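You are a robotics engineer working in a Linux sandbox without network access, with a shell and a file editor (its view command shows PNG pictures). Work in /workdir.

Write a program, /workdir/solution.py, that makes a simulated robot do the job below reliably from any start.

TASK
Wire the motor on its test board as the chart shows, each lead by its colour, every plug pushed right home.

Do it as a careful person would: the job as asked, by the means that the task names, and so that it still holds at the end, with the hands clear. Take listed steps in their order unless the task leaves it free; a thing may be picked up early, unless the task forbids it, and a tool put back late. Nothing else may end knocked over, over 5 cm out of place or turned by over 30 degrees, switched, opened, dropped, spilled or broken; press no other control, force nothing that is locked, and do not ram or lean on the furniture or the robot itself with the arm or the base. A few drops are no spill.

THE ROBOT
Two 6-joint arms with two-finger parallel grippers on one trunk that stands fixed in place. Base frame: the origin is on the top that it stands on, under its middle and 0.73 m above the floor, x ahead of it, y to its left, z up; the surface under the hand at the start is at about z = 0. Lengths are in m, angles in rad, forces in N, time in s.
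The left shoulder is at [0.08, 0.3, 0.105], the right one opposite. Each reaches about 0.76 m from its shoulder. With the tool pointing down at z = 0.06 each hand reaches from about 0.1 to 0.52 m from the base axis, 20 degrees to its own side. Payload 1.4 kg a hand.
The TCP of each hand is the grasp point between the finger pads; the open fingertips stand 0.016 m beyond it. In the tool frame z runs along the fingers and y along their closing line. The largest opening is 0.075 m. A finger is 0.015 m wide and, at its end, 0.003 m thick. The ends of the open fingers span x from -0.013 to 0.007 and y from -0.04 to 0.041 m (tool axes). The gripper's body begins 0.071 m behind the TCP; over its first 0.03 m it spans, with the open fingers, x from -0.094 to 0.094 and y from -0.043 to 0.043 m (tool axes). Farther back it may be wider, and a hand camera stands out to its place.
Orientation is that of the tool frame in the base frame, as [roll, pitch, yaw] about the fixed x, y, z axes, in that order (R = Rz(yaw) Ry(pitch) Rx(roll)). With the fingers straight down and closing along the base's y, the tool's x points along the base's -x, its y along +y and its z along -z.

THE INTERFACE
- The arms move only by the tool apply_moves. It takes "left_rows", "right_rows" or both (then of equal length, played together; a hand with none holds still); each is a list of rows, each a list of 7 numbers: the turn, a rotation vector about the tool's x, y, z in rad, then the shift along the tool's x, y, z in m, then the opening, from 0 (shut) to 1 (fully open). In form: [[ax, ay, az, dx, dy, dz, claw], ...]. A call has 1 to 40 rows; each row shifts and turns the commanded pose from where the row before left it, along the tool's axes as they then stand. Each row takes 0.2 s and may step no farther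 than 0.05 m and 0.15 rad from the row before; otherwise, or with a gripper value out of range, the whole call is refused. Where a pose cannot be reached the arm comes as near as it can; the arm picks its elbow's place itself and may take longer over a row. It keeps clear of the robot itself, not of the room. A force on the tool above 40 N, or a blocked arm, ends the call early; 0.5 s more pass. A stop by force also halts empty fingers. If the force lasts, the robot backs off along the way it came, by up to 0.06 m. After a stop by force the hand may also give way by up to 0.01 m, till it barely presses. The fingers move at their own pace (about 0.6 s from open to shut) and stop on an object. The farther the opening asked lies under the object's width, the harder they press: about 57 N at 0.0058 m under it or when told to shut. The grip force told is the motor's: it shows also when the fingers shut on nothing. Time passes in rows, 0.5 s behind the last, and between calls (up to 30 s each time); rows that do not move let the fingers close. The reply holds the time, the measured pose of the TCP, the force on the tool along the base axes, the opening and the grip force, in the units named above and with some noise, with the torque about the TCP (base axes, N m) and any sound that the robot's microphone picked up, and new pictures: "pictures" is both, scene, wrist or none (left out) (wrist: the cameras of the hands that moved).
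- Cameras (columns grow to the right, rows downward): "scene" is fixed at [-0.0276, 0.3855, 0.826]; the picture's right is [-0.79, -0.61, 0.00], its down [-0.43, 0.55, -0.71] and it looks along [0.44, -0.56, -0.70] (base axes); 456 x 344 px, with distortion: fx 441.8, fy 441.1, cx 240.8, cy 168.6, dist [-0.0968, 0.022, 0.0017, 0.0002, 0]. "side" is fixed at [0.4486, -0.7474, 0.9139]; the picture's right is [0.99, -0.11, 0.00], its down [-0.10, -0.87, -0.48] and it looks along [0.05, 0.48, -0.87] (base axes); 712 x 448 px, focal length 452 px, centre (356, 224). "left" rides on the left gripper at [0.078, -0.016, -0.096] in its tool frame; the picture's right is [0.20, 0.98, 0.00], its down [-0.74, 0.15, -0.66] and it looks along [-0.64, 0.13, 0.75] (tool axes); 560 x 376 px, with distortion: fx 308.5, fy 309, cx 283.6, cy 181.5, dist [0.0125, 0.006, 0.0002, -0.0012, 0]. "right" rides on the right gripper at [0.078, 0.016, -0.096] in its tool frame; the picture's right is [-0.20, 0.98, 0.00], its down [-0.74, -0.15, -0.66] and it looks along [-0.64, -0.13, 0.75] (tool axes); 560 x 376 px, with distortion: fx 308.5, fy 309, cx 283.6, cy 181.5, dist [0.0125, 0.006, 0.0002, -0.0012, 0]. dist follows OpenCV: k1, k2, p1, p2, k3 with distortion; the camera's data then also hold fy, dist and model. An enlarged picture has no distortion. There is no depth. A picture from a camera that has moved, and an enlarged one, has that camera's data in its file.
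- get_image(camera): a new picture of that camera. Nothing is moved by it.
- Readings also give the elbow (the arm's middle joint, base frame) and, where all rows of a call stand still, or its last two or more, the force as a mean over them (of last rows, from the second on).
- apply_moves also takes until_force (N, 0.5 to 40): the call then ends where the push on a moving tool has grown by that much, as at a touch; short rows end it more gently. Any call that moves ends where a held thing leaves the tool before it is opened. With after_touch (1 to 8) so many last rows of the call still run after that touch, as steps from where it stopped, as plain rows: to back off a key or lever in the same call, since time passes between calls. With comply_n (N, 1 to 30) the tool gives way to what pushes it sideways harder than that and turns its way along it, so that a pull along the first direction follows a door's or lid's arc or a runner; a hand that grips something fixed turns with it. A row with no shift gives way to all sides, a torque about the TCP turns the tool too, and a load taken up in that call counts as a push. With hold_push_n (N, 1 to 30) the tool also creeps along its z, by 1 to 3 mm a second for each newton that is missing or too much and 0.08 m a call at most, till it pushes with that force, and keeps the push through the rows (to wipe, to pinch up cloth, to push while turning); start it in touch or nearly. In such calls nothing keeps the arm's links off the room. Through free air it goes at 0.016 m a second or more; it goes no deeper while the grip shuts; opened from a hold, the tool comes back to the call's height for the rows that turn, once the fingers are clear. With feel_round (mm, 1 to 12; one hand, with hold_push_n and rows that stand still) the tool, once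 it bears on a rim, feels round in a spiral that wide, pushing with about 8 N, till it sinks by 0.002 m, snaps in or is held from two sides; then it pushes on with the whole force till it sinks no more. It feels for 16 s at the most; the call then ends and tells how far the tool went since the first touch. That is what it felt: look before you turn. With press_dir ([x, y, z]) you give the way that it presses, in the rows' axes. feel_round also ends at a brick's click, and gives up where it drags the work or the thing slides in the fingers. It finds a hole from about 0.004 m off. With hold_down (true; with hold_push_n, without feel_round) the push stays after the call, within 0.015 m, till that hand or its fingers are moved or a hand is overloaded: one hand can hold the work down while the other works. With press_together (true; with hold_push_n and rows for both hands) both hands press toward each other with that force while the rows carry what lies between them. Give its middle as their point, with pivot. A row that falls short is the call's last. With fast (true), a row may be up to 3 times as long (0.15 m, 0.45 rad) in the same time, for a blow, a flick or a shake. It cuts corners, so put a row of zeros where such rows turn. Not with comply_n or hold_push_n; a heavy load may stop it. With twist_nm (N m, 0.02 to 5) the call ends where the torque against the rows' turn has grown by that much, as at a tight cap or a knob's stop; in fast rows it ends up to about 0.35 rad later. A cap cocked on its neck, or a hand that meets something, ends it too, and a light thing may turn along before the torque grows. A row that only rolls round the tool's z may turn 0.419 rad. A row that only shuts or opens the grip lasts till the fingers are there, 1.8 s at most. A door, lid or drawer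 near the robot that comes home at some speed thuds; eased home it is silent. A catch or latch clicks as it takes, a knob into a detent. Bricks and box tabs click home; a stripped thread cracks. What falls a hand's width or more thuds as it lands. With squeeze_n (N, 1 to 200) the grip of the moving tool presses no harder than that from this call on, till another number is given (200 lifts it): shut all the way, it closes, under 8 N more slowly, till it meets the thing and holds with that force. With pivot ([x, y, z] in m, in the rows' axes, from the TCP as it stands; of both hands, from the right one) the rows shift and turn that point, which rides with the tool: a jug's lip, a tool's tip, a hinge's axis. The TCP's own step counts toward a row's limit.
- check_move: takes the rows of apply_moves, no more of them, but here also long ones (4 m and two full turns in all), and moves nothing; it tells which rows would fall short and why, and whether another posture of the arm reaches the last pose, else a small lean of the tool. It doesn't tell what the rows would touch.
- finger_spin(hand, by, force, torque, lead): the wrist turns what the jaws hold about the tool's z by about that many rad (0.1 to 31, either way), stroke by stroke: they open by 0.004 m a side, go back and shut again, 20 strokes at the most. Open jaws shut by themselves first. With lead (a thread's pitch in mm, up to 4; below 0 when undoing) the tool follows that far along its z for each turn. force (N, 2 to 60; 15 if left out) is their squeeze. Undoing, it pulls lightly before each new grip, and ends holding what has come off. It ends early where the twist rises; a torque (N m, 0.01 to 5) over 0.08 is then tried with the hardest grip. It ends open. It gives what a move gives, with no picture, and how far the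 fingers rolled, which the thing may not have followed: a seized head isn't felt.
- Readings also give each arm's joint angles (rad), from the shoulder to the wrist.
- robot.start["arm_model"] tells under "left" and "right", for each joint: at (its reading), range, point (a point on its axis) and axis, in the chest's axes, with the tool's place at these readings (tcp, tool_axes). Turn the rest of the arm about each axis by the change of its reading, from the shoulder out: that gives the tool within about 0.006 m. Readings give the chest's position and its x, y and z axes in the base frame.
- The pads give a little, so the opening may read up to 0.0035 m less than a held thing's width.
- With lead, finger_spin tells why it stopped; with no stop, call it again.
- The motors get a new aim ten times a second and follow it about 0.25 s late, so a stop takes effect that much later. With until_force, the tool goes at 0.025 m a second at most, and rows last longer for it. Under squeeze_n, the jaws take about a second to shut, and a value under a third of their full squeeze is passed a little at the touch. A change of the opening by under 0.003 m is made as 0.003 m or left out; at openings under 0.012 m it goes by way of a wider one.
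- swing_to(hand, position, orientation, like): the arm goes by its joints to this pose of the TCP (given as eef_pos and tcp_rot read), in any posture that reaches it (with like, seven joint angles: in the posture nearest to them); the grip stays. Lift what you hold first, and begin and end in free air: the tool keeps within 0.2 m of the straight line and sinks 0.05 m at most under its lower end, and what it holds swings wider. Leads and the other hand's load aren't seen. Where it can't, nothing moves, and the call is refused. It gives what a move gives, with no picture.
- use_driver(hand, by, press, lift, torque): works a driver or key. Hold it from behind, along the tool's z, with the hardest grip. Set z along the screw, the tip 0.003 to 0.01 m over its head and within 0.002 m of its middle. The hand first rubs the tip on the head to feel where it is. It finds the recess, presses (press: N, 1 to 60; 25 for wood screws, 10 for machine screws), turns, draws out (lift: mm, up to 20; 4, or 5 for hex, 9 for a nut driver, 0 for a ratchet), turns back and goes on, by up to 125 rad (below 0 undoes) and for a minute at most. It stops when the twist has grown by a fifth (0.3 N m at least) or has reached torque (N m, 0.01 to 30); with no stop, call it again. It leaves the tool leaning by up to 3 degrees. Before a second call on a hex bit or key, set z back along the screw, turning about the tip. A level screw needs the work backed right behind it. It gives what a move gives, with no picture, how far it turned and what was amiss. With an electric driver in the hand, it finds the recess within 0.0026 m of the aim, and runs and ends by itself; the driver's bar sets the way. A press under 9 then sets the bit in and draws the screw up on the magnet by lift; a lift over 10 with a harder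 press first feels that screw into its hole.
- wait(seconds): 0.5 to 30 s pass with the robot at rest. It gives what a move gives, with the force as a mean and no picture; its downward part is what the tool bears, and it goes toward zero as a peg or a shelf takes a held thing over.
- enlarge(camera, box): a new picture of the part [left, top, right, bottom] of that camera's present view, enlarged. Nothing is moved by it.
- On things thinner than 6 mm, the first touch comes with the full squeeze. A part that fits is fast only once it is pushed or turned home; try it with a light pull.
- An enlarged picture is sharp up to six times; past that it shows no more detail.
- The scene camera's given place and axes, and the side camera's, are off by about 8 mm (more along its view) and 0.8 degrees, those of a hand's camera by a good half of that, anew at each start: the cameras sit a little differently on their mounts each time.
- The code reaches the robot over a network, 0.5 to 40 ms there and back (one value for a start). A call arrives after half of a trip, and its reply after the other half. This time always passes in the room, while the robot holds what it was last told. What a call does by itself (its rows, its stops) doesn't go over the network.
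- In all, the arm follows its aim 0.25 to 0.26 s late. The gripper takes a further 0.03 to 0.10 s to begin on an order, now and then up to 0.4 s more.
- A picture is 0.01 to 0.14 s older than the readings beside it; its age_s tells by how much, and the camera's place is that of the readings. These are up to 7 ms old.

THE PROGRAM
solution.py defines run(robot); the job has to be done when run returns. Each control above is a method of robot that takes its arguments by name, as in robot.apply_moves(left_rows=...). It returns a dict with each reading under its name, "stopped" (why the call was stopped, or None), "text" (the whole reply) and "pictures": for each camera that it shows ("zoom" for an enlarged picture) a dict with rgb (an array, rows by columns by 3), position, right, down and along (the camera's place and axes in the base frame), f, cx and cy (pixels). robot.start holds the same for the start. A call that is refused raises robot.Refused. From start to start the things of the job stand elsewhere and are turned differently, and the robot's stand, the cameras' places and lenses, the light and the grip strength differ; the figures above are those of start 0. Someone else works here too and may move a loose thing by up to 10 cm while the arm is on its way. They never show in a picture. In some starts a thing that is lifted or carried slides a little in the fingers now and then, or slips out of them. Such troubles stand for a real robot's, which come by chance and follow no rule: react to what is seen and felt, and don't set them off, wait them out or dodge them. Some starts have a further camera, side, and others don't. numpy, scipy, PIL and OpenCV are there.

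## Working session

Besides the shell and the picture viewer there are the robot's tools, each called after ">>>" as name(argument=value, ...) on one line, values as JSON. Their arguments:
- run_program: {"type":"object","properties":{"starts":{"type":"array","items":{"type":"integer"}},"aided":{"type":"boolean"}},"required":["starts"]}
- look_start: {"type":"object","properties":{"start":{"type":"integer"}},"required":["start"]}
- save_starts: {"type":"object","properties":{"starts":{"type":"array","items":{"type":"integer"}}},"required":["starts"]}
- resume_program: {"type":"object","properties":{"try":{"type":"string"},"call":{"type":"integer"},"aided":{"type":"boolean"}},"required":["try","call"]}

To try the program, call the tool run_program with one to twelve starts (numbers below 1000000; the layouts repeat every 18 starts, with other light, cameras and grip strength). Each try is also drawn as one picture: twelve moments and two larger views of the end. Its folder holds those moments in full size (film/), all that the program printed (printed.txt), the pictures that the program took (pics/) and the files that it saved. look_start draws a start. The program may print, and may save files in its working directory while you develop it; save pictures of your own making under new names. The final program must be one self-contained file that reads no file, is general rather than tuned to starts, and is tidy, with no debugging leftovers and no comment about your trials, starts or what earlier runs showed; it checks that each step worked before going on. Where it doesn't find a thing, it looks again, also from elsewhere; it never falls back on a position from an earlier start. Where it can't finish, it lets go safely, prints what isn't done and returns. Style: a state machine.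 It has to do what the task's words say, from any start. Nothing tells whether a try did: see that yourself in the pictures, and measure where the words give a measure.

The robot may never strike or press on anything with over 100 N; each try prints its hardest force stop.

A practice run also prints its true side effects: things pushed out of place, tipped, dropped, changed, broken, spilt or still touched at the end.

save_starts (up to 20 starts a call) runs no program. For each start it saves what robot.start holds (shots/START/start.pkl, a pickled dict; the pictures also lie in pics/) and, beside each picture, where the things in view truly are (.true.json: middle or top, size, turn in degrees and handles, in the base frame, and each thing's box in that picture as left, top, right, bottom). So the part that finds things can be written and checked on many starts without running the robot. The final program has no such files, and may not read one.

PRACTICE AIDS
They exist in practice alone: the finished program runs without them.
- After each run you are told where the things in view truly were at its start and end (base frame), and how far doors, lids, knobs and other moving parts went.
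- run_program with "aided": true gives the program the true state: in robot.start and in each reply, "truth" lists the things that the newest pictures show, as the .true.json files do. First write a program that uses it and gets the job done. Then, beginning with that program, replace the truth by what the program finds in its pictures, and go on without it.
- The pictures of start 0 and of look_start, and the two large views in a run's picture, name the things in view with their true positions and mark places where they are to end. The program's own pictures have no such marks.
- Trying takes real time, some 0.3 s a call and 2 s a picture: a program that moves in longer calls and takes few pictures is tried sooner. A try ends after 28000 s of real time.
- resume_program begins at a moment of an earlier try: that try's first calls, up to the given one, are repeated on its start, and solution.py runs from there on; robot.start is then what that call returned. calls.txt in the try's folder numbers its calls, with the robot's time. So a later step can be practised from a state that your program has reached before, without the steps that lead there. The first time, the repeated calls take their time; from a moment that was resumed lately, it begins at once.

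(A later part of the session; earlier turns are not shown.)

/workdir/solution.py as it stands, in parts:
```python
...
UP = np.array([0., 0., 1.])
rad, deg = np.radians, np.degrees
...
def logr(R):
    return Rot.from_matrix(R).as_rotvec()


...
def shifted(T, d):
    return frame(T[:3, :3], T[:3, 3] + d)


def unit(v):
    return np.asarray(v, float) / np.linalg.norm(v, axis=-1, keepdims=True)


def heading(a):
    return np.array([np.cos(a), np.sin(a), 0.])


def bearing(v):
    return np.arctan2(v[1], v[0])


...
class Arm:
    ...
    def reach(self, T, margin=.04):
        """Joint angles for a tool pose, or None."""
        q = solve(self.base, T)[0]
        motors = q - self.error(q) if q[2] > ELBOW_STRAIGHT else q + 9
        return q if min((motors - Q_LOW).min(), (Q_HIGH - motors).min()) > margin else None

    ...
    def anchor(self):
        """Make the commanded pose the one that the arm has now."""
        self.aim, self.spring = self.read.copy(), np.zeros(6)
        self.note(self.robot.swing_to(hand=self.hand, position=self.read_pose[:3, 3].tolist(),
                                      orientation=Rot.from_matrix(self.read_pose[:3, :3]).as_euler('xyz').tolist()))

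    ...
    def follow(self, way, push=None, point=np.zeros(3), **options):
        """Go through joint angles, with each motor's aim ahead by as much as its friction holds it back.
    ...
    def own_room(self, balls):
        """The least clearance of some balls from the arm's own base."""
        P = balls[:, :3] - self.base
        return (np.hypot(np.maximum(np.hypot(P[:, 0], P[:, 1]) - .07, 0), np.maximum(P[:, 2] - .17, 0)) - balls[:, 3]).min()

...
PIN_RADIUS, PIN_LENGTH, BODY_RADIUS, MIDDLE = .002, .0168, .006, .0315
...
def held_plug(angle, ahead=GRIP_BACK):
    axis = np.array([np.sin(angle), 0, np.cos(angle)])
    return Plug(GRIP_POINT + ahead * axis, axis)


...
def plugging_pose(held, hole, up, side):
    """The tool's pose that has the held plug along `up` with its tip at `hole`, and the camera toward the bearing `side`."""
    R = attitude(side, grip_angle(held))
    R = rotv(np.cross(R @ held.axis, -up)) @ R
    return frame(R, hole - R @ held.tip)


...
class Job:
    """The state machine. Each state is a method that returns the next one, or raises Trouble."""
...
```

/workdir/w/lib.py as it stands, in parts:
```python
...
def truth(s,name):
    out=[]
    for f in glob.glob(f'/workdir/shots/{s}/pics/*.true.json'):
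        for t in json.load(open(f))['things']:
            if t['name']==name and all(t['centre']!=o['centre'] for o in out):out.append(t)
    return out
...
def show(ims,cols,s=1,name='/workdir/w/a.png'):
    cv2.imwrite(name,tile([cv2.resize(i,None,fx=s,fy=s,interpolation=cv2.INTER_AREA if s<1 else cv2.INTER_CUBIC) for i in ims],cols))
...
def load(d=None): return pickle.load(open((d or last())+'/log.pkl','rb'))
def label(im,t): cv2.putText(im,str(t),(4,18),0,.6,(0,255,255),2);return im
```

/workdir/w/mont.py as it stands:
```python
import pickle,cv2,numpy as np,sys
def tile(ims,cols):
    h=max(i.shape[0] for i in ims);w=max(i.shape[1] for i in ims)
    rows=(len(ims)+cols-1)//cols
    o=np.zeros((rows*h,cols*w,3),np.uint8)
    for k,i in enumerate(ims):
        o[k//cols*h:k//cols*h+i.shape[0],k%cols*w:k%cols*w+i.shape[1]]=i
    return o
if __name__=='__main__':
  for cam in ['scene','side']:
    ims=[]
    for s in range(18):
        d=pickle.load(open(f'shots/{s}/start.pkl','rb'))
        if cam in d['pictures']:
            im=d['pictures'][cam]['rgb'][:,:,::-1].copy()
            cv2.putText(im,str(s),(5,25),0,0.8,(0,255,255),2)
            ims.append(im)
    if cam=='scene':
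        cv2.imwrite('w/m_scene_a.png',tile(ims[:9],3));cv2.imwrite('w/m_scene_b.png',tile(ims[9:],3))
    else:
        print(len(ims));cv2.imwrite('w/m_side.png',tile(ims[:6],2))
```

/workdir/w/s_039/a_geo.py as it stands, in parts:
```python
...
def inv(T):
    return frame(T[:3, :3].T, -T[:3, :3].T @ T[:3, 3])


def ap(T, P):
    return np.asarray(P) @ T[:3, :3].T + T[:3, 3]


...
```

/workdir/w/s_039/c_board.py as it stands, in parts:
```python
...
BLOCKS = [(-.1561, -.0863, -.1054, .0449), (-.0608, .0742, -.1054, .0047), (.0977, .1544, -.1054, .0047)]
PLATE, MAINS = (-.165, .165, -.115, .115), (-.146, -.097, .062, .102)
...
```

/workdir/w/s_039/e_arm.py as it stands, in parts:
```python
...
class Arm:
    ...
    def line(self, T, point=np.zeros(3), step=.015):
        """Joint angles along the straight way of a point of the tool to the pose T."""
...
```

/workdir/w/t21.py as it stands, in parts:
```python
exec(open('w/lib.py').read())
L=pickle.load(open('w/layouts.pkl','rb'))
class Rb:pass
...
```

View /workdir/w/a.png

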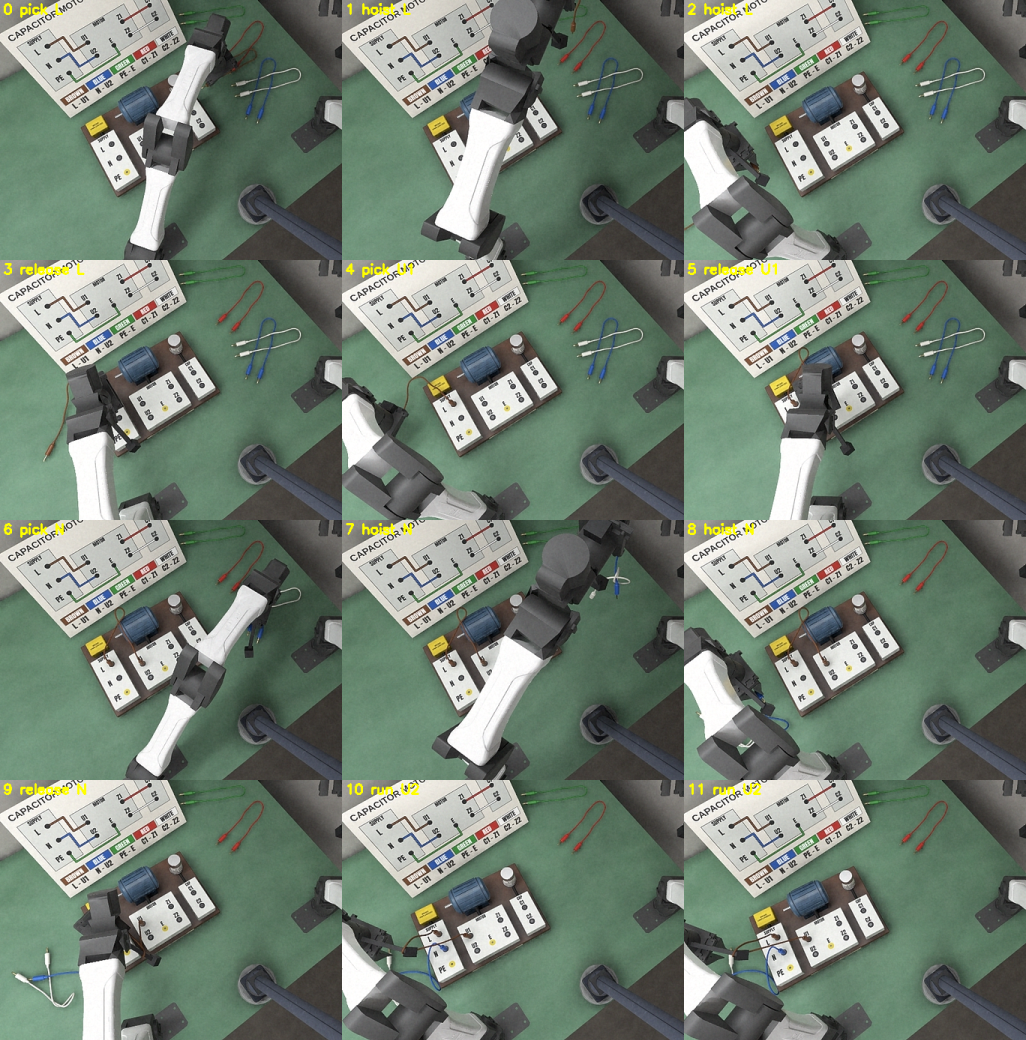

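```bash
cd /workdir; python3 - <<'E'
exec(open('/workdir/w/lib.py').read())
R=[r for r in load(glob.glob('runs/040_start12')[0]) if r['tag']=='film']
ims=[np.ascontiguousarray(R[i]['im'][...,::-1]) for i in (5,9,10,11)]
print(ims[0].shape)
cr=[ims[0][70:230,110:300],ims[1][130:290,90:280],ims[2][140:300,0:190],ims[3][140:300,0:190]]
R=[r for r in load(glob.glob('runs/040_start3')[0]) if r['tag']=='film']
print([(i,r['text']) for i,r in enumerate(R)],R[0]['im'].shape)
show(cr,2,3)
E
python3 - <<'E'
exec(open('/workdir/w/lib.py').read())
ims=[]
for s in ('040_start3','040_start7','039_start0','039_start6','040_start1','040_start13'):
    R=[r for r in load(glob.glob('/workdir/runs/'+s)[0]) if r['tag']=='film']
    ims.append(cv2.resize(label(np.ascontiguousarray(R[-1]['im'][...,::-1]),s),(540,370)))
show(ims,3,1,'/workdir/w/b.png')
E
```

```text
(347, 456, 3)
[(0, '0 pick L'), (1, '1 hoist L'), (2, '2 hoist L'), (3, '3 release L'), (4, '4 pick U1'), (5, '5 release U1'), (6, '6 pick N'), (7, '7 hoist N'), (8, '8 hoist N'), (9, '9 release N'), (10, '10 pick U2'), (11, '11 release U2'), (12, '12 pick PE'), (13, '13 hoist PE'), (14, '14 hoist PE'), (15, '15 release PE'), (16, '16 pick E'), (17, '17 release E'), (18, '18 pick C1'), (19, '19 hoist C1'), (20, '20 hoist C1'), (21, '21 release C1'), (22, '22 pick Z1'), (23, '23 release Z1'), (24, '24 pick C2'), (25, '25 hoist C2'), (26, '26 hoist C2'), (27, '27 release C2'), (28, '28 pick Z2'), (29, '29 release Z2'), (30, '30 finish None')] (448, 712, 3)
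```

View /workdir/w/a.png

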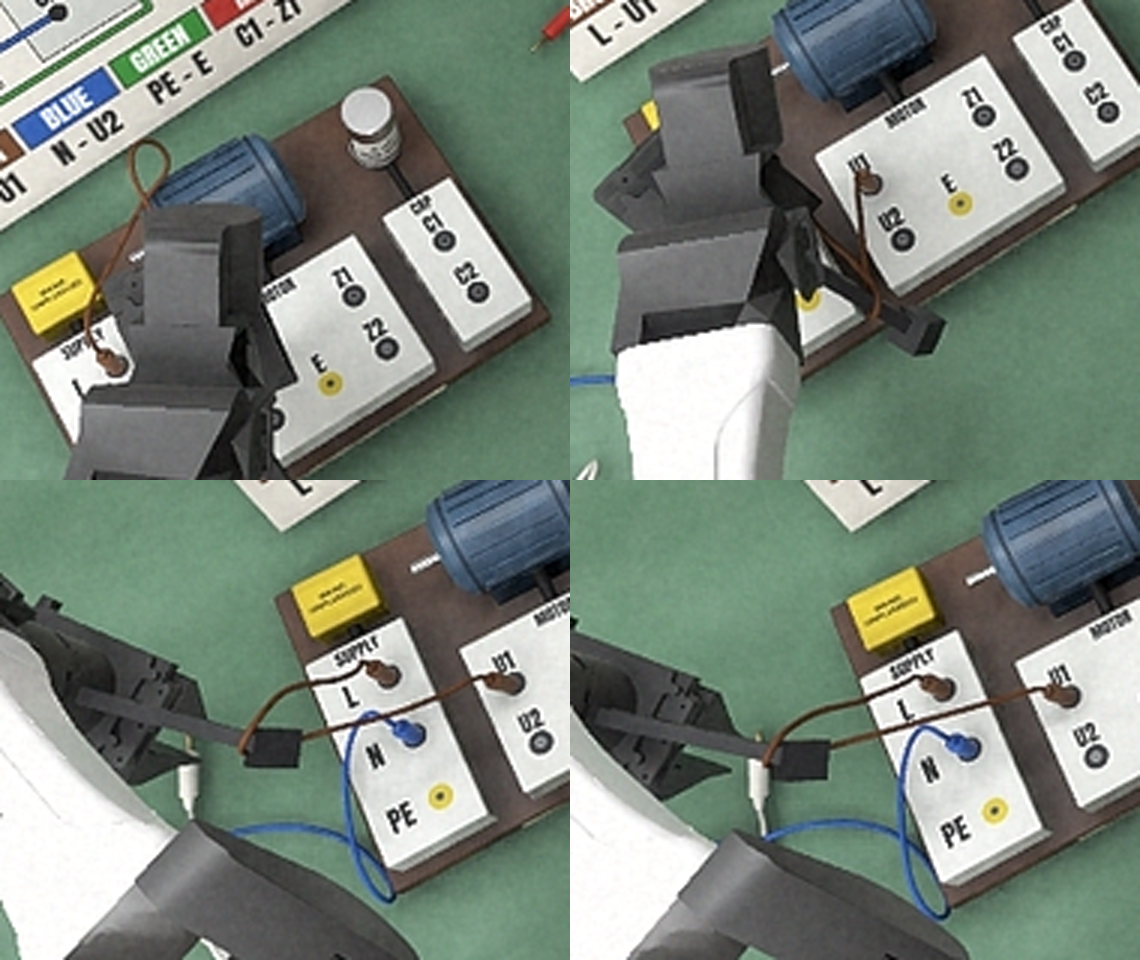

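View /workdir/w/b.png

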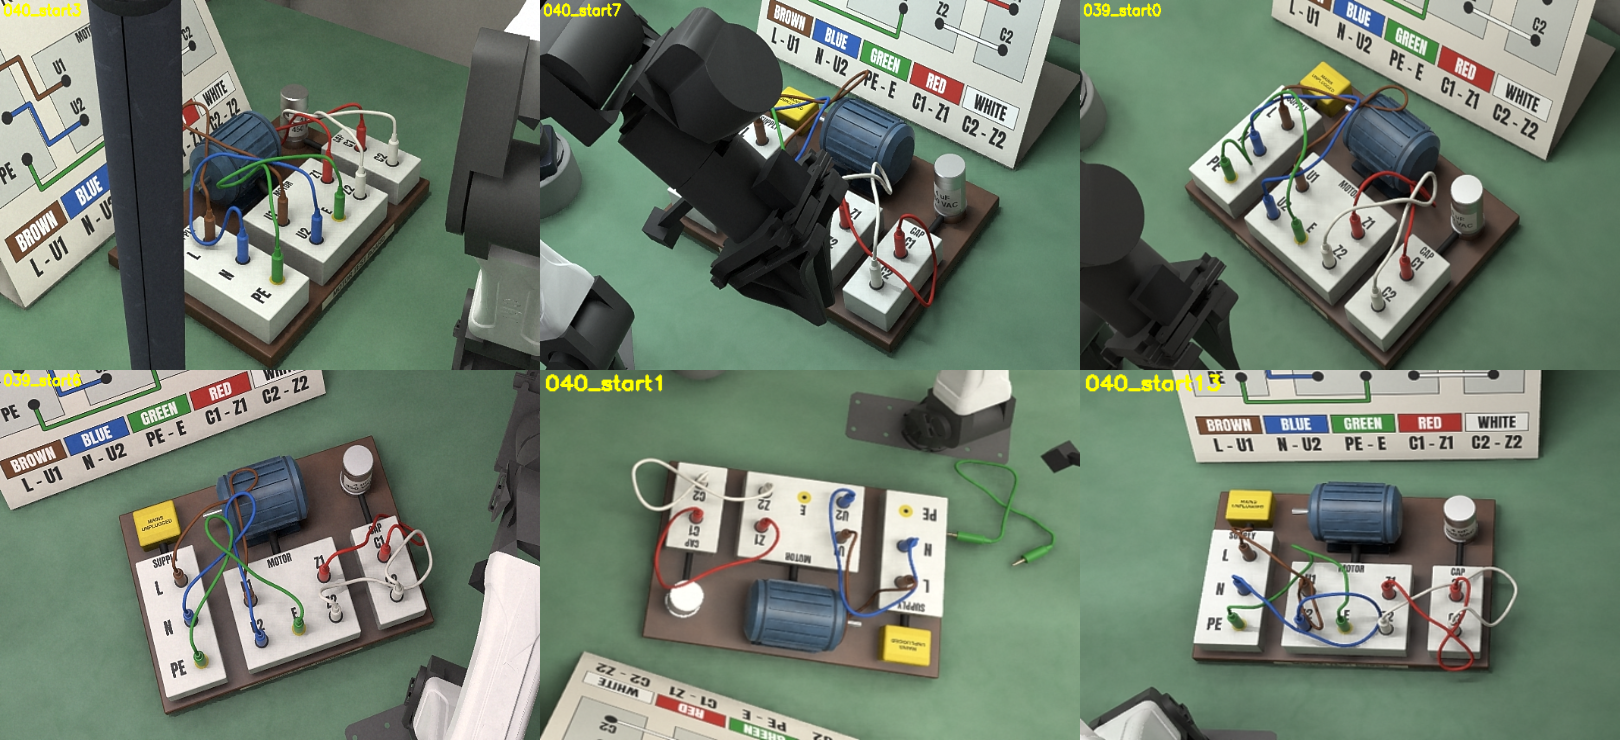

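```bash
cd /workdir; python3 - <<'E'
exec(open('/workdir/w/lib.py').read())
f=glob.glob('shots/12/pics/*scene*.true.json')[0]
for t in json.load(open(f))['things']:print({k:v for k,v in t.items() if k!='box'})
L=pickle.load(open('w/layouts.pkl','rb'))
# plot of all layouts in board frame
ims=[]
for s in range(18):
    B,C=L[s];Bi=inv(B);im=np.full((260,400,3),255,'u1');px=lambda P:tuple((ap(Bi,P)[:2]*[330,-330]+[200,115]).astype(int))
    for b in BLOCKS+[PLATE]:cv2.rectangle(im,px(ap(B,[b[0],b[2],0])),px(ap(B,[b[1],b[3],0])),(0,0,0))
    for p,r in(((.06,.3,0),.07),((.06,-.3,0),.07),((.02,0,0),.032)):cv2.circle(im,px(np.array(p)),int(r*330),(90,90,90))
    cv2.line(im,px(ap(C,[-.21,0,0])),px(ap(C,[.21,0,0])),(200,0,200),2)
    for c,col in dict(brown=(20,60,120),blue=(255,60,0),green=(0,170,0),red=(0,0,255),white=(170,170,170)).items():
        for f in glob.glob(f'shots/{s}/pics/*.true.json'):
            for t in json.load(open(f))['things']:
                if c in t['name'] and 'plug' in t['name']:cv2.circle(im,px(np.array(t['centre'])),4,col,-1)
    cv2.rectangle(im,(0,0),(399,259),(200,200,200));cv2.putText(im,str(s),(4,18),0,.6,(0,0,0),2);ims.append(im)
show(ims,4,.9)
E
```

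```text
{'name': 'brown lead', 'centre': [0.376, -0.208, 0.003], 'corners': [[0.356, -0.12, 0.006], [0.361, -0.282, 0.003], [0.39, -0.284, 0.006], [0.394, -0.121, 0.006]], 'top_z': 0.006}
{'name': 'brown plug', 'centre': [0.357, -0.094, 0.006], 'size': [0.012, 0.012, 0.055], 'yaw': 179.0, 'tilt': 90, 'foot_top_z': [-0.001, 0.013]}
{'name': 'brown plug', 'centre': [0.393, -0.096, 0.006], 'size': [0.012, 0.012, 0.055], 'yaw': -179.0, 'tilt': 90, 'foot_top_z': [-0.001, 0.013]}
{'name': 'blue lead', 'centre': [0.274, -0.248, 0.004], 'corners': [[0.207, -0.187, 0.007], [0.311, -0.317, 0.002], [0.33, -0.299, 0.005], [0.237, -0.166, 0.006]], 'top_z': 0.007}
{'name': 'blue plug', 'centre': [0.193, -0.166, 0.006], 'size': [0.012, 0.012, 0.055], 'yaw': -170.0, 'tilt': 88, 'foot_top_z': [-0.001, 0.014]}
{'name': 'blue plug', 'centre': [0.223, -0.145, 0.006], 'size': [0.012, 0.012, 0.055], 'yaw': -146.0, 'tilt': 90, 'foot_top_z': [-0.001, 0.013]}
{'name': 'green lead', 'centre': [0.554, -0.283, 0.002], 'corners': [[0.509, -0.344, 0.002], [0.536, -0.358, 0.002], [0.607, -0.211, 0.006], [0.575, -0.196, 0.006]], 'top_z': 0.006}
{'name': 'green plug', 'centre': [0.586, -0.173, 0.006], 'size': [0.012, 0.012, 0.055], 'yaw': -19.0, 'tilt': 90, 'foot_top_z': [0.0, 0.012]}
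{'name': 'green plug', 'centre': [0.618, -0.188, 0.006], 'size': [0.012, 0.012, 0.055], 'yaw': -23.0, 'tilt': 90, 'foot_top_z': [0.0, 0.012]}
{'name': 'red lead', 'centre': [0.422, -0.297, 0.002], 'corners': [[0.37, -0.222, 0.006], [0.435, -0.369, 0.002], [0.461, -0.363, 0.002], [0.417, -0.207, 0.006]], 'top_z': 0.006}
{'name': 'red plug', 'centre': [0.363, -0.198, 0.006], 'size': [0.012, 0.012, 0.055], 'yaw': 18.0, 'tilt': 90, 'foot_top_z': [0.0, 0.012]}
{'name': 'red plug', 'centre': [0.411, -0.182, 0.006], 'size': [0.012, 0.012, 0.055], 'yaw': -168.0, 'tilt': 90, 'foot_top_z': [0.0, 0.012]}
{'name': 'white lead', 'centre': [0.256, -0.279, 0.004], 'corners': [[0.217, -0.344, 0.003], [0.245, -0.354, 0.008], [0.302, -0.202, 0.006], [0.268, -0.19, 0.008]], 'top_z': 0.009}
{'name': 'white plug', 'centre': [0.276, -0.166, 0.006], 'size': [0.012, 0.012, 0.055], 'yaw': 146.0, 'tilt': 87, 'foot_top_z': [-0.002, 0.015]}
{'name': 'white plug', 'centre': [0.311, -0.178, 0.006], 'size': [0.012, 0.012, 0.055], 'yaw': 160.0, 'tilt': 90, 'foot_top_z': [-0.002, 0.013]}
{'name': 'motor test board', 'centre': [0.341, 0.121, 0.048], 'size': [0.33, 0.23, 0.096], 'yaw': -92.0, 'tilt': 0, 'foot_top_z': [0.0, 0.096]}
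```

View /workdir/w/a.png

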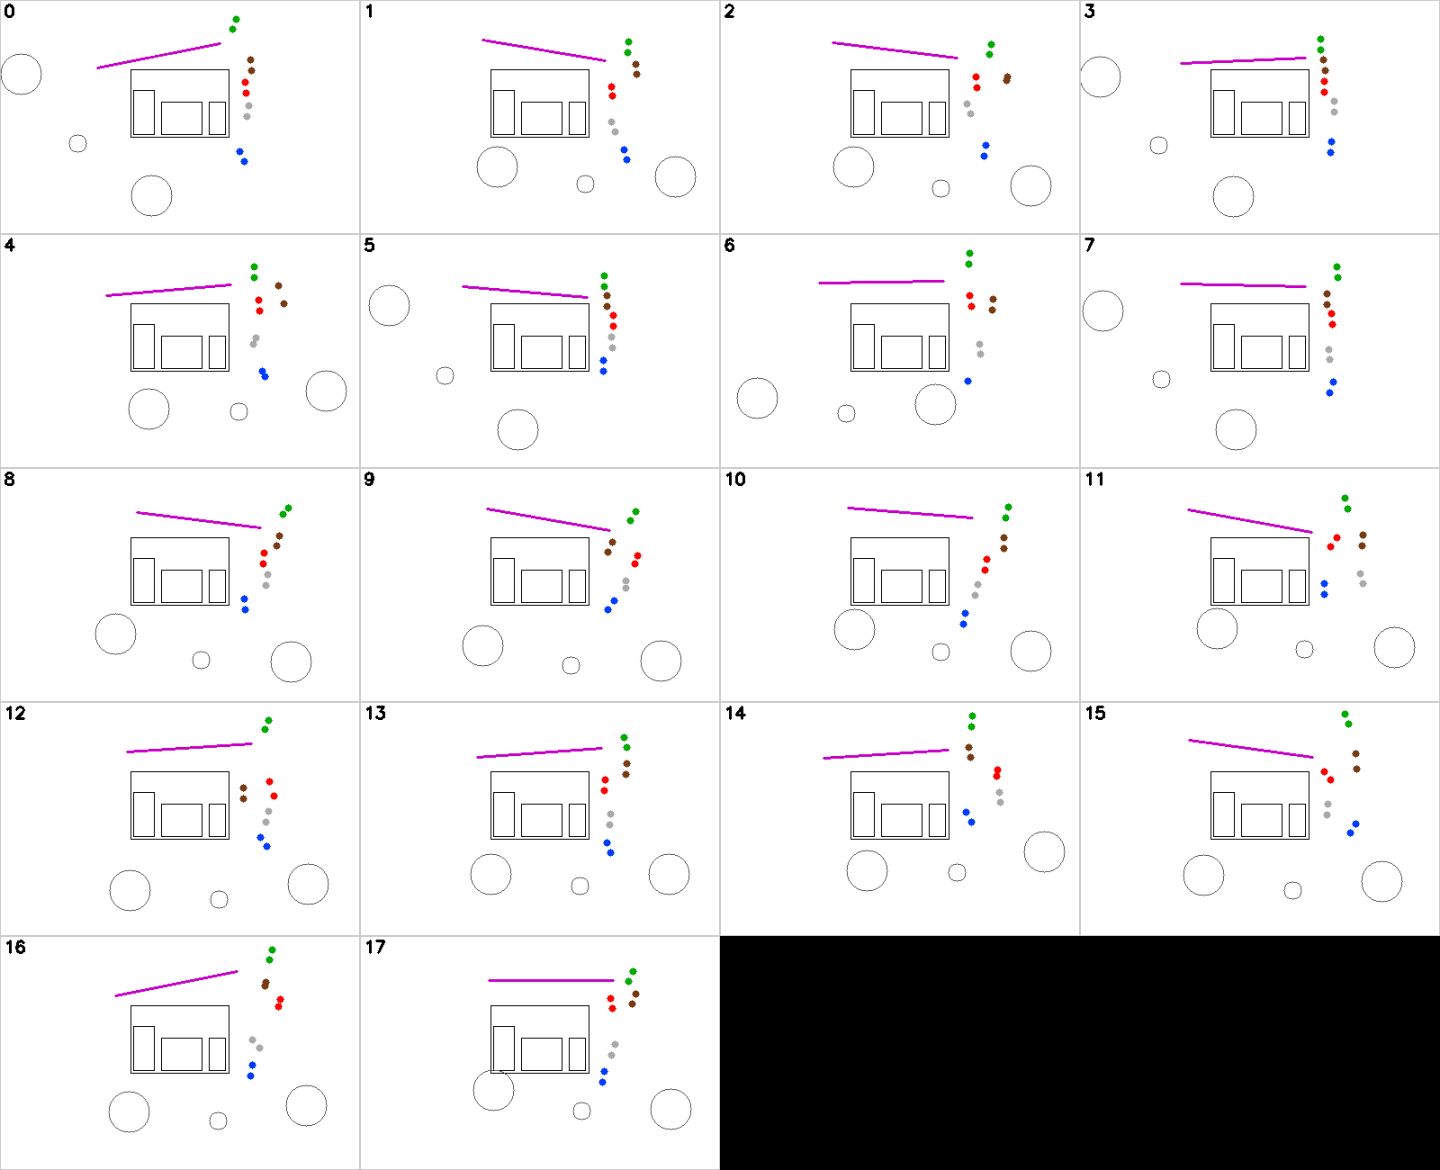

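```bash
cd /workdir; cp -r s w/s_040; cat > w/probe.py <<'E'

def run(robot):
    import pickle
    j=Job(robot);out=[]
    L,Rt=j.arms
    def rows(a,Ts):
        r=[];now=a.read_pose
        for T in Ts:
            d=inv(now)@T;r.append([*logr(d[:3,:3]).tolist(),*d[:3,3].tolist(),0.3]);now=T
        return r
    L.gap=Rt.gap=.012
    Rt.follow([np.array([-.6,-.55,.35,1.,0,0])])
    L.follow([np.array([-.25,0,.6,.9,0,0])]);L.anchor()
    for r in (.10,.115,.13,.145,.16):
        hole=L.base+r*heading(rad(-15))+.05*UP
        for al in (-5,5,15,25,35):
            held=held_plug(rad(al))
            for turn in range(-100,101,20):
                T=plugging_pose(held,hole-PIN_LENGTH*UP,UP,bearing(L.base-hole)+rad(turn))
                q=L.reach(T,.03)
                if q is None:continue
                balls,count=L.balls(q,.012)
                t=robot.check_move(left_rows=rows(L,[shifted(T,.1*heading(rad(-15))+.05*UP),T]))['text']
                out.append(('left',r,al,turn,L.own_room(balls[:count]),q,t))
    L.follow([np.array([.6,-.55,.35,1.,0,0])]);Rt.follow([np.array([1.2,-.55,.35,1.,0,0])]);Rt.follow([np.array([1.2,.3,.2,.4,0,0])]);Rt.anchor()
    for r in (.10,.115,.13):
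        hole=L.base+r*heading(rad(-20))+.05*UP
        for al in (35,40,45,50):
            held=held_plug(rad(al))
            for turn in (-20,0,20,40):
                T=plugging_pose(held,hole-PIN_LENGTH*UP,UP,bearing(Rt.base-hole)+rad(turn))
                q=Rt.reach(T,.03)
                if q is None:continue
                balls,count=Rt.balls(q,.012)
                t=robot.check_move(right_rows=rows(Rt,[shifted(T,.08*unit(Rt.base-hole)+.05*UP),T]))['text']
                out.append(('right',r,al,turn,L.own_room(balls[:count]),q,t))
    pickle.dump(out,open('probe.pkl','wb'))
E
cat s/*.py w/probe.py > solution.py; sed -i "s/P('  ASTRAY'.*/pass/" solution.py; python3 -c "import ast;ast.parse(open('solution.py').read())"
```

```text
(no output)
```

>>> run_program(starts=[12])

```text
start 12: the program ran to its end; ended at 20 s after 314 calls; force stops 0; side effects: none; picture: runs/041_start12/film.png
truly, at the start (base frame, m): brown lead middle [0.376, -0.208, 0.003]; brown plug middle [0.357, -0.094, 0.006], turned 179.0 degrees; brown plug middle [0.393, -0.096, 0.006], turned -179.0 degrees; blue lead middle [0.274, -0.248, 0.004]; blue plug middle [0.193, -0.166, 0.006], turned -170.0 degrees; blue plug middle [0.223, -0.145, 0.006], turned -146.0 degrees; green lead middle [0.554, -0.283, 0.002]; green plug middle [0.586, -0.173, 0.006], turned -19.0 degrees; green plug middle [0.618, -0.188, 0.006], turned -23.0 degrees; red lead middle [0.422, -0.297, 0.002]; red plug middle [0.363, -0.198, 0.006], turned 18.0 degrees; red plug middle [0.411, -0.182, 0.006], turned -168.0 degrees; white lead middle [0.256, -0.279, 0.004]; white plug middle [0.276, -0.166, 0.006], turned 146.0 degrees; white plug middle [0.311, -0.178, 0.006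], turned 160.0 degrees; motor test board middle [0.341, 0.121, 0.048], turned -92.0 degrees
truly, at the end (base frame, m): brown lead middle [0.376, -0.208, 0.003]; brown plug middle [0.357, -0.094, 0.006], turned 179.0 degrees; brown plug middle [0.393, -0.096, 0.006], turned -179.0 degrees; blue lead middle [0.274, -0.248, 0.004]; blue plug middle [0.193, -0.166, 0.006], turned -170.0 degrees; blue plug middle [0.223, -0.145, 0.006], turned -146.0 degrees; green lead middle [0.554, -0.283, 0.002]; green plug middle [0.586, -0.173, 0.006], turned -19.0 degrees; green plug middle [0.618, -0.188, 0.006], turned -23.0 degrees; red lead middle [0.422, -0.297, 0.002]; red plug middle [0.363, -0.198, 0.006], turned 18.0 degrees; red plug middle [0.411, -0.182, 0.006], turned -168.0 degrees; white lead middle [0.256, -0.279, 0.004]; white plug middle [0.276, -0.166, 0.006], turned 146.0 degrees; white plug middle [0.311, -0.178, 0.006], turned 160.0 degrees; motor test board middle [0.341, 0.121, 0.048], turned -92.0 degrees
```

```bash
cd /workdir; python3 - <<'E'
import pickle,glob,collections,re
O=pickle.load(open(glob.glob('runs/041*/probe.pkl')[0],'rb'))
print(collections.Counter(re.sub(r'-?[\d.]+','#',o[-1])[:330] for o in O).most_common(6))
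for hand in('left','right'):
  for r in sorted({o[1] for o in O if o[0]==hand}):
    for al in sorted({o[2] for o in O if o[0]==hand}):
        print(hand[0],r,'%3d'%al,' '.join('%d:%.0f%s'%(o[3],o[4]*1000,'X' if 'fall short' in o[6] else '') for o in O if o[:3]==(hand,r,al)))
E
```

```text
[('every row is in reach', 248), ("left hand would fall short: row # (row #: the arm would meet the robot's body; short by # m and # rad; no clear posture reaches the last pose from here; it does with the tool turned by [#, #, #] rad about the base axes)", 52)]
l 0.1  -5 -100:-16 -80:-9 -60:-0 -40:7 -20:7X 0:7X 20:7 40:9 60:-0 80:-9 100:-16
l 0.1   5 -100:-14 -80:-15 -60:-12 -40:-9 -20:-9X 0:-9X 20:-9 40:-5 60:-12 80:-15 100:-14
l 0.1  15 -100:-12 -80:-17 -60:-20 -40:-20 -20:-18X 0:-18X 20:-18 40:-20 60:-20 80:-17 100:-12
l 0.1  25 -80:-14 -60:-20X -40:-20X -20:-20X 0:-20X 20:-20X 40:-20X 60:-20X 80:-14
l 0.1  35 -60:-20X -40:-20X -20:-20X 0:-20X 20:-20X 40:-20X 60:-20X
l 0.115  -5 -100:-2 -80:5 -60:12 -40:7 -20:7 0:7 20:7 40:14 60:14 80:5 100:-2
l 0.115   5 -100:-1 -80:0 -60:3 -40:-9 -20:-9X 0:-9X 20:-9 40:2 60:3 80:0 100:-1
l 0.115  15 -100:-0 -80:-2 -60:-6 -40:-18 -20:-18X 0:-18X 20:-18 40:-10 60:-6 80:-2 100:-0
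l 0.115  25 -80:-0 -60:-12 -40:-18 -20:-18X 0:-18X 20:-18 40:-18 60:-12 80:-0
l 0.115  35 -60:-15 -40:-20X -20:-20X 0:-20X 20:-20X 40:-20 60:-15
l 0.13  -5 -100:13 -80:20 -60:19 -40:7 -20:7 0:7 20:7 40:22 60:29 80:20 100:13
l 0.13   5 -100:14 -80:15 -60:16 -40:-9 -20:-9X 0:-9X 20:-9 40:9 60:18 80:15 100:14
l 0.13  15 -100:14 -80:13 -60:9 -40:-18 -20:-18X 0:-18X 20:-18 40:-0 60:9 80:13 100:14
l 0.13  25 -80:14 -60:3 -40:-14 -20:-18X 0:-18X 20:-18 40:-3 60:3 80:14
l 0.13  35 -80:13 -60:-1 -40:-14 -20:-18X 0:-18X 20:-18X 40:-14 60:-1 80:13
l 0.145  -5 -100:28 -80:35 -60:29 -40:10 -20:7 0:7 20:12 40:32 60:44 80:35 100:28
l 0.145   5 -100:28 -80:30 -60:26 -40:-6 -20:-9 0:-9 20:-8 40:20 60:33 80:30 100:28
l 0.145  15 -100:29 -80:28 -60:24 -40:-10 -20:-18X 0:-18X 20:-18 40:11 60:24 80:28 100:29
l 0.145  25 -100:32 -80:28 -60:17 -40:-8 -20:-18X 0:-18X 20:-18 40:9 60:17 80:28 100:32
l 0.145  35 -80:28 -60:13 -40:-5 -20:-18X 0:-18X 20:-18X 40:1 60:13 80:28
l 0.16  -5 -100:43 -80:49 -60:40 -40:19 -20:9 0:9 20:21 40:43 60:58 80:49 100:43
l 0.16   5 -100:43 -80:45 -60:37 -40:4 -20:-9 0:-9 20:1 40:33 60:48 80:45 100:43
l 0.16  15 -100:44 -80:43 -60:39 -40:-1 -20:-18X 0:-18X 20:-10 40:23 60:39 80:43 100:44
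l 0.16  25 -100:46 -80:43 -60:32 -40:-1 -20:-18X 0:-18X 20:-15 40:20 60:32 80:43 100:46
l 0.16  35 -80:43 -60:27 -40:1 -20:-18X 0:-18X 20:-17 40:16 60:27 80:43
r 0.1  35 -20:-13 0:-5 20:-10
r 0.1  40 -20:-14 0:-4 20:-6 40:-4
r 0.1  45 -20:-13 0:-3 20:-1 40:4
r 0.1  50 -20:-10 0:-1 20:5 40:11
r 0.115  35 -20:-1 0:8 20:5
r 0.115  40 -20:-1 0:11 20:9 40:11
r 0.115  45 -20:-0 0:12 20:14 40:18
r 0.115  50 -20:2 0:14 20:19 40:25
r 0.13  35 -20:13 0:21 20:21
r 0.13  40 -20:12 0:23 20:24 40:26
r 0.13  45 -20:13 0:25 20:29 40:32
r 0.13  50 -20:14 0:28 20:33 40:40
```

```bash
cd /workdir; sed -n 50,144p s/c_board.py; grep -n -B12 "straight way is out" runs/040_start13/log.txt | head -16 | cut -c1-200
```

```text
    within = np.max([mean((r > .003) & (r < .0062) & s) for s in sectors], 0)
    around = np.sort([mean((r > .0095) & (r < .012) & s) for s in sectors], 0)[1]
    score = cv2.GaussianBlur((around - within) / (around + within + 20), (0, 0), 1.)
    peaks = (score == ndi.maximum_filter(score, 11)) & (score > .14)
    order = np.argsort(-score[peaks])[:16]
    return G[peaks][order], cv2.blur(likeness(top, 'yellow'), (7, 7))[peaks][order] > .3


def match_discs(view, CB, slack):
    """Correct the board's pose before the camera by the discs seen; `slack` is how far off it may be."""
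    found, yellow = find_discs(view, CB)
    seen, holes = found[:, :2] @ [1, 1j], HOLES[:, :2] @ [1, 1j]
    alike = np.array([name in ('PE', 'E') for name in SOCKETS])[:, None] == yellow
    pairs, best = np.argwhere(alike), (2.2, None)
    for n, (a, i) in enumerate(pairs):
        for b, j in pairs[n + 1:]:
            if a == b or i == j or abs(seen[i] - holes[a]) > 1.5 * slack:
                continue
            turn = (seen[j] - seen[i]) / (holes[b] - holes[a])
            if abs(turn - 1) > 4 * slack:
                continue
            miss = np.where(alike, np.abs((seen[i] + turn * (holes - holes[a]))[:, None] - seen), 1)
            score = np.clip(1 - (miss.min(1) / .012) ** 2, 0, 1).sum() - .5 * (abs(seen[i] - holes[a]) / slack) ** 2
            if score > best[0]:
                best = (score, miss)
    if best[1] is None:
        return None
    used = best[1].min(1) < .012
    rays = unit(ap(CB, found[best[1].argmin(1)[used]]))

    def misses(x):
        P = ap(twist(x) @ CB, HOLES[used])
        return np.r_[np.cross(rays, P).ravel() / .001, x / (slack * np.array([.4, .4, .4, 1.6, 1.6, 1.6]))]

    return twist(least_squares(misses, np.zeros(6), loss='soft_l1', x_scale=.01).x) @ CB


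def board_edges():
    """Points on the rims of discs and blocks, their normals toward the white side, and their socket or -1."""
    rows = []
    for k, hole in enumerate(HOLES):
        rows += [(hole + DISC * heading(a), heading(a), k) for a in np.arange(20) * np.pi / 10]
    for x0, x1, y0, y1 in BLOCKS:
        corners = np.array([(x0, y0, TOP), (x1, y0, TOP), (x1, y1, TOP), (x0, y1, TOP)]) - .0009 * UP
        for p, q in zip(corners, np.roll(corners, -1, 0)):
            count = int(np.linalg.norm(q - p) / .008)
            rows += [(p + (q - p) * (i + .5) / count, np.cross(UP, unit(q - p)), -1) for i in range(count)]
    return [np.array(column) for column in zip(*rows)]


EDGE, EDGE_NORMAL, EDGE_SOCKET = board_edges()


def steepest(profiles, places, width):
    """Where each profile rises most steeply, and its values on both sides of that place."""
    step, count = places[1] - places[0], len(places)
    w = max(1, int(round(width / step)))
    slope = ndi.gaussian_filter1d(profiles, .6 * w, axis=1, order=1)
    i, n = slope[:, w + 1:-w - 1].argmax(1) + w + 1, np.arange(len(profiles))
    a, b, c = slope[n, i - 1], slope[n, i], slope[n, i + 1]
    where = places[i] + step * np.clip(.5 * (a - c) / np.minimum(a - 2 * b + c, -1e-6), -1, 1)
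    return where, profiles[n, np.maximum(i - 2 * w, 0)], profiles[n, np.minimum(i + 2 * w, count - 1)]


def trace_edges(view, CB, reach):
    """How far each rim point lies off along its normal in the picture, and whether it is seen."""
    places = np.linspace(-reach - .0012, reach + .0012, 41)
    blue = view.sample(view.project(ap(CB, EDGE[:, None] + EDGE_NORMAL[:, None] * places[:, None])))[..., 2]
    seen = np.isfinite(blue).all(1)
    off, dark, light = steepest(np.nan_to_num(blue), places, .0008)
    contrast = (light - dark) / (light + dark + 10)
    seen &= contrast > np.where(EDGE_SOCKET >= 0, .2, .08)
    if seen.any():
        seen &= light > .5 * np.percentile(light[seen], 70)
    return off, seen


def fit_edges(view, CB, spread, reaches=(.004, .003, .002, .0015)):
    """Refine the board's pose before the camera; returns it, its covariance, and how much of each disc's rim agrees."""
    prior, firm = CB, np.diag(1 / (spread * np.array([1, 1, 1, 4, 4, 4])) ** 2)
    for reach in reaches:
        off, seen = trace_edges(view, CB, reach)
        rays = ap(CB, EDGE + EDGE_NORMAL * off[:, None])[seen]
        for _ in range(5):
            P = ap(CB, EDGE[seen])
            planes = unit(np.cross(rays, np.cross(UP, EDGE_NORMAL[seen]) @ CB[:3, :3].T))
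            miss, J = (P * planes).sum(1), np.c_[planes, np.cross(P, planes)]
            noise = np.maximum(.6 * P[:, 2] / view.f[0], .0002)
            weight = np.where(EDGE_SOCKET[seen] >= 0, 1, .3) / noise ** 2 / (1 + (miss / (noise * reach / .001)) ** 2) ** 2
            moved = CB @ inv(prior)
            pull = firm @ np.r_[moved[:3, 3], logr(moved[:3, :3])]
            covariance = np.linalg.inv(J.T @ (J * weight[:, None]) + firm)
            CB = twist(-covariance @ (J.T @ (weight * miss) + pull)) @ CB
    agreeing = EDGE_SOCKET[seen][np.abs(miss) < 1.5 * noise]
    return CB, covariance, np.bincount(agreeing[agreeing >= 0], minlength=len(HOLES)) / 20
316-choose red Z1 call 1090
317-seek red Z1 call 1090
318-plan red Z1 call 1093
319-  plan left [ 0.224 -0.176  0.006] 54 1.72 -1 [  0.   0. -10.] 38
320-approach red Z1 call 1093
321-  lying True [1.289 9.981 0.   ] 1 1.74 fit [ 0.363 -0.723  0.423] [ 0.589 -0.704] 0.82
322-pick red Z1 call 1097
323-  lying True [ 0.736 -0.301 -0.423] 0 1.67 fit [-1.593  0.156  0.879] [-0.565 -0.923] 0.8
324-  gap 0.028 [-2.2    0.908  0.327]
325-  grip 0.0105 [-0.432  1.392 10.643] -103
326-rear red Z1 call 1110
327-lay red Z1 call 1110
328:TROUBLE a straight way is out of reach
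--
565-choose brown L call 1959
566-seek red Z1 call 1959
```

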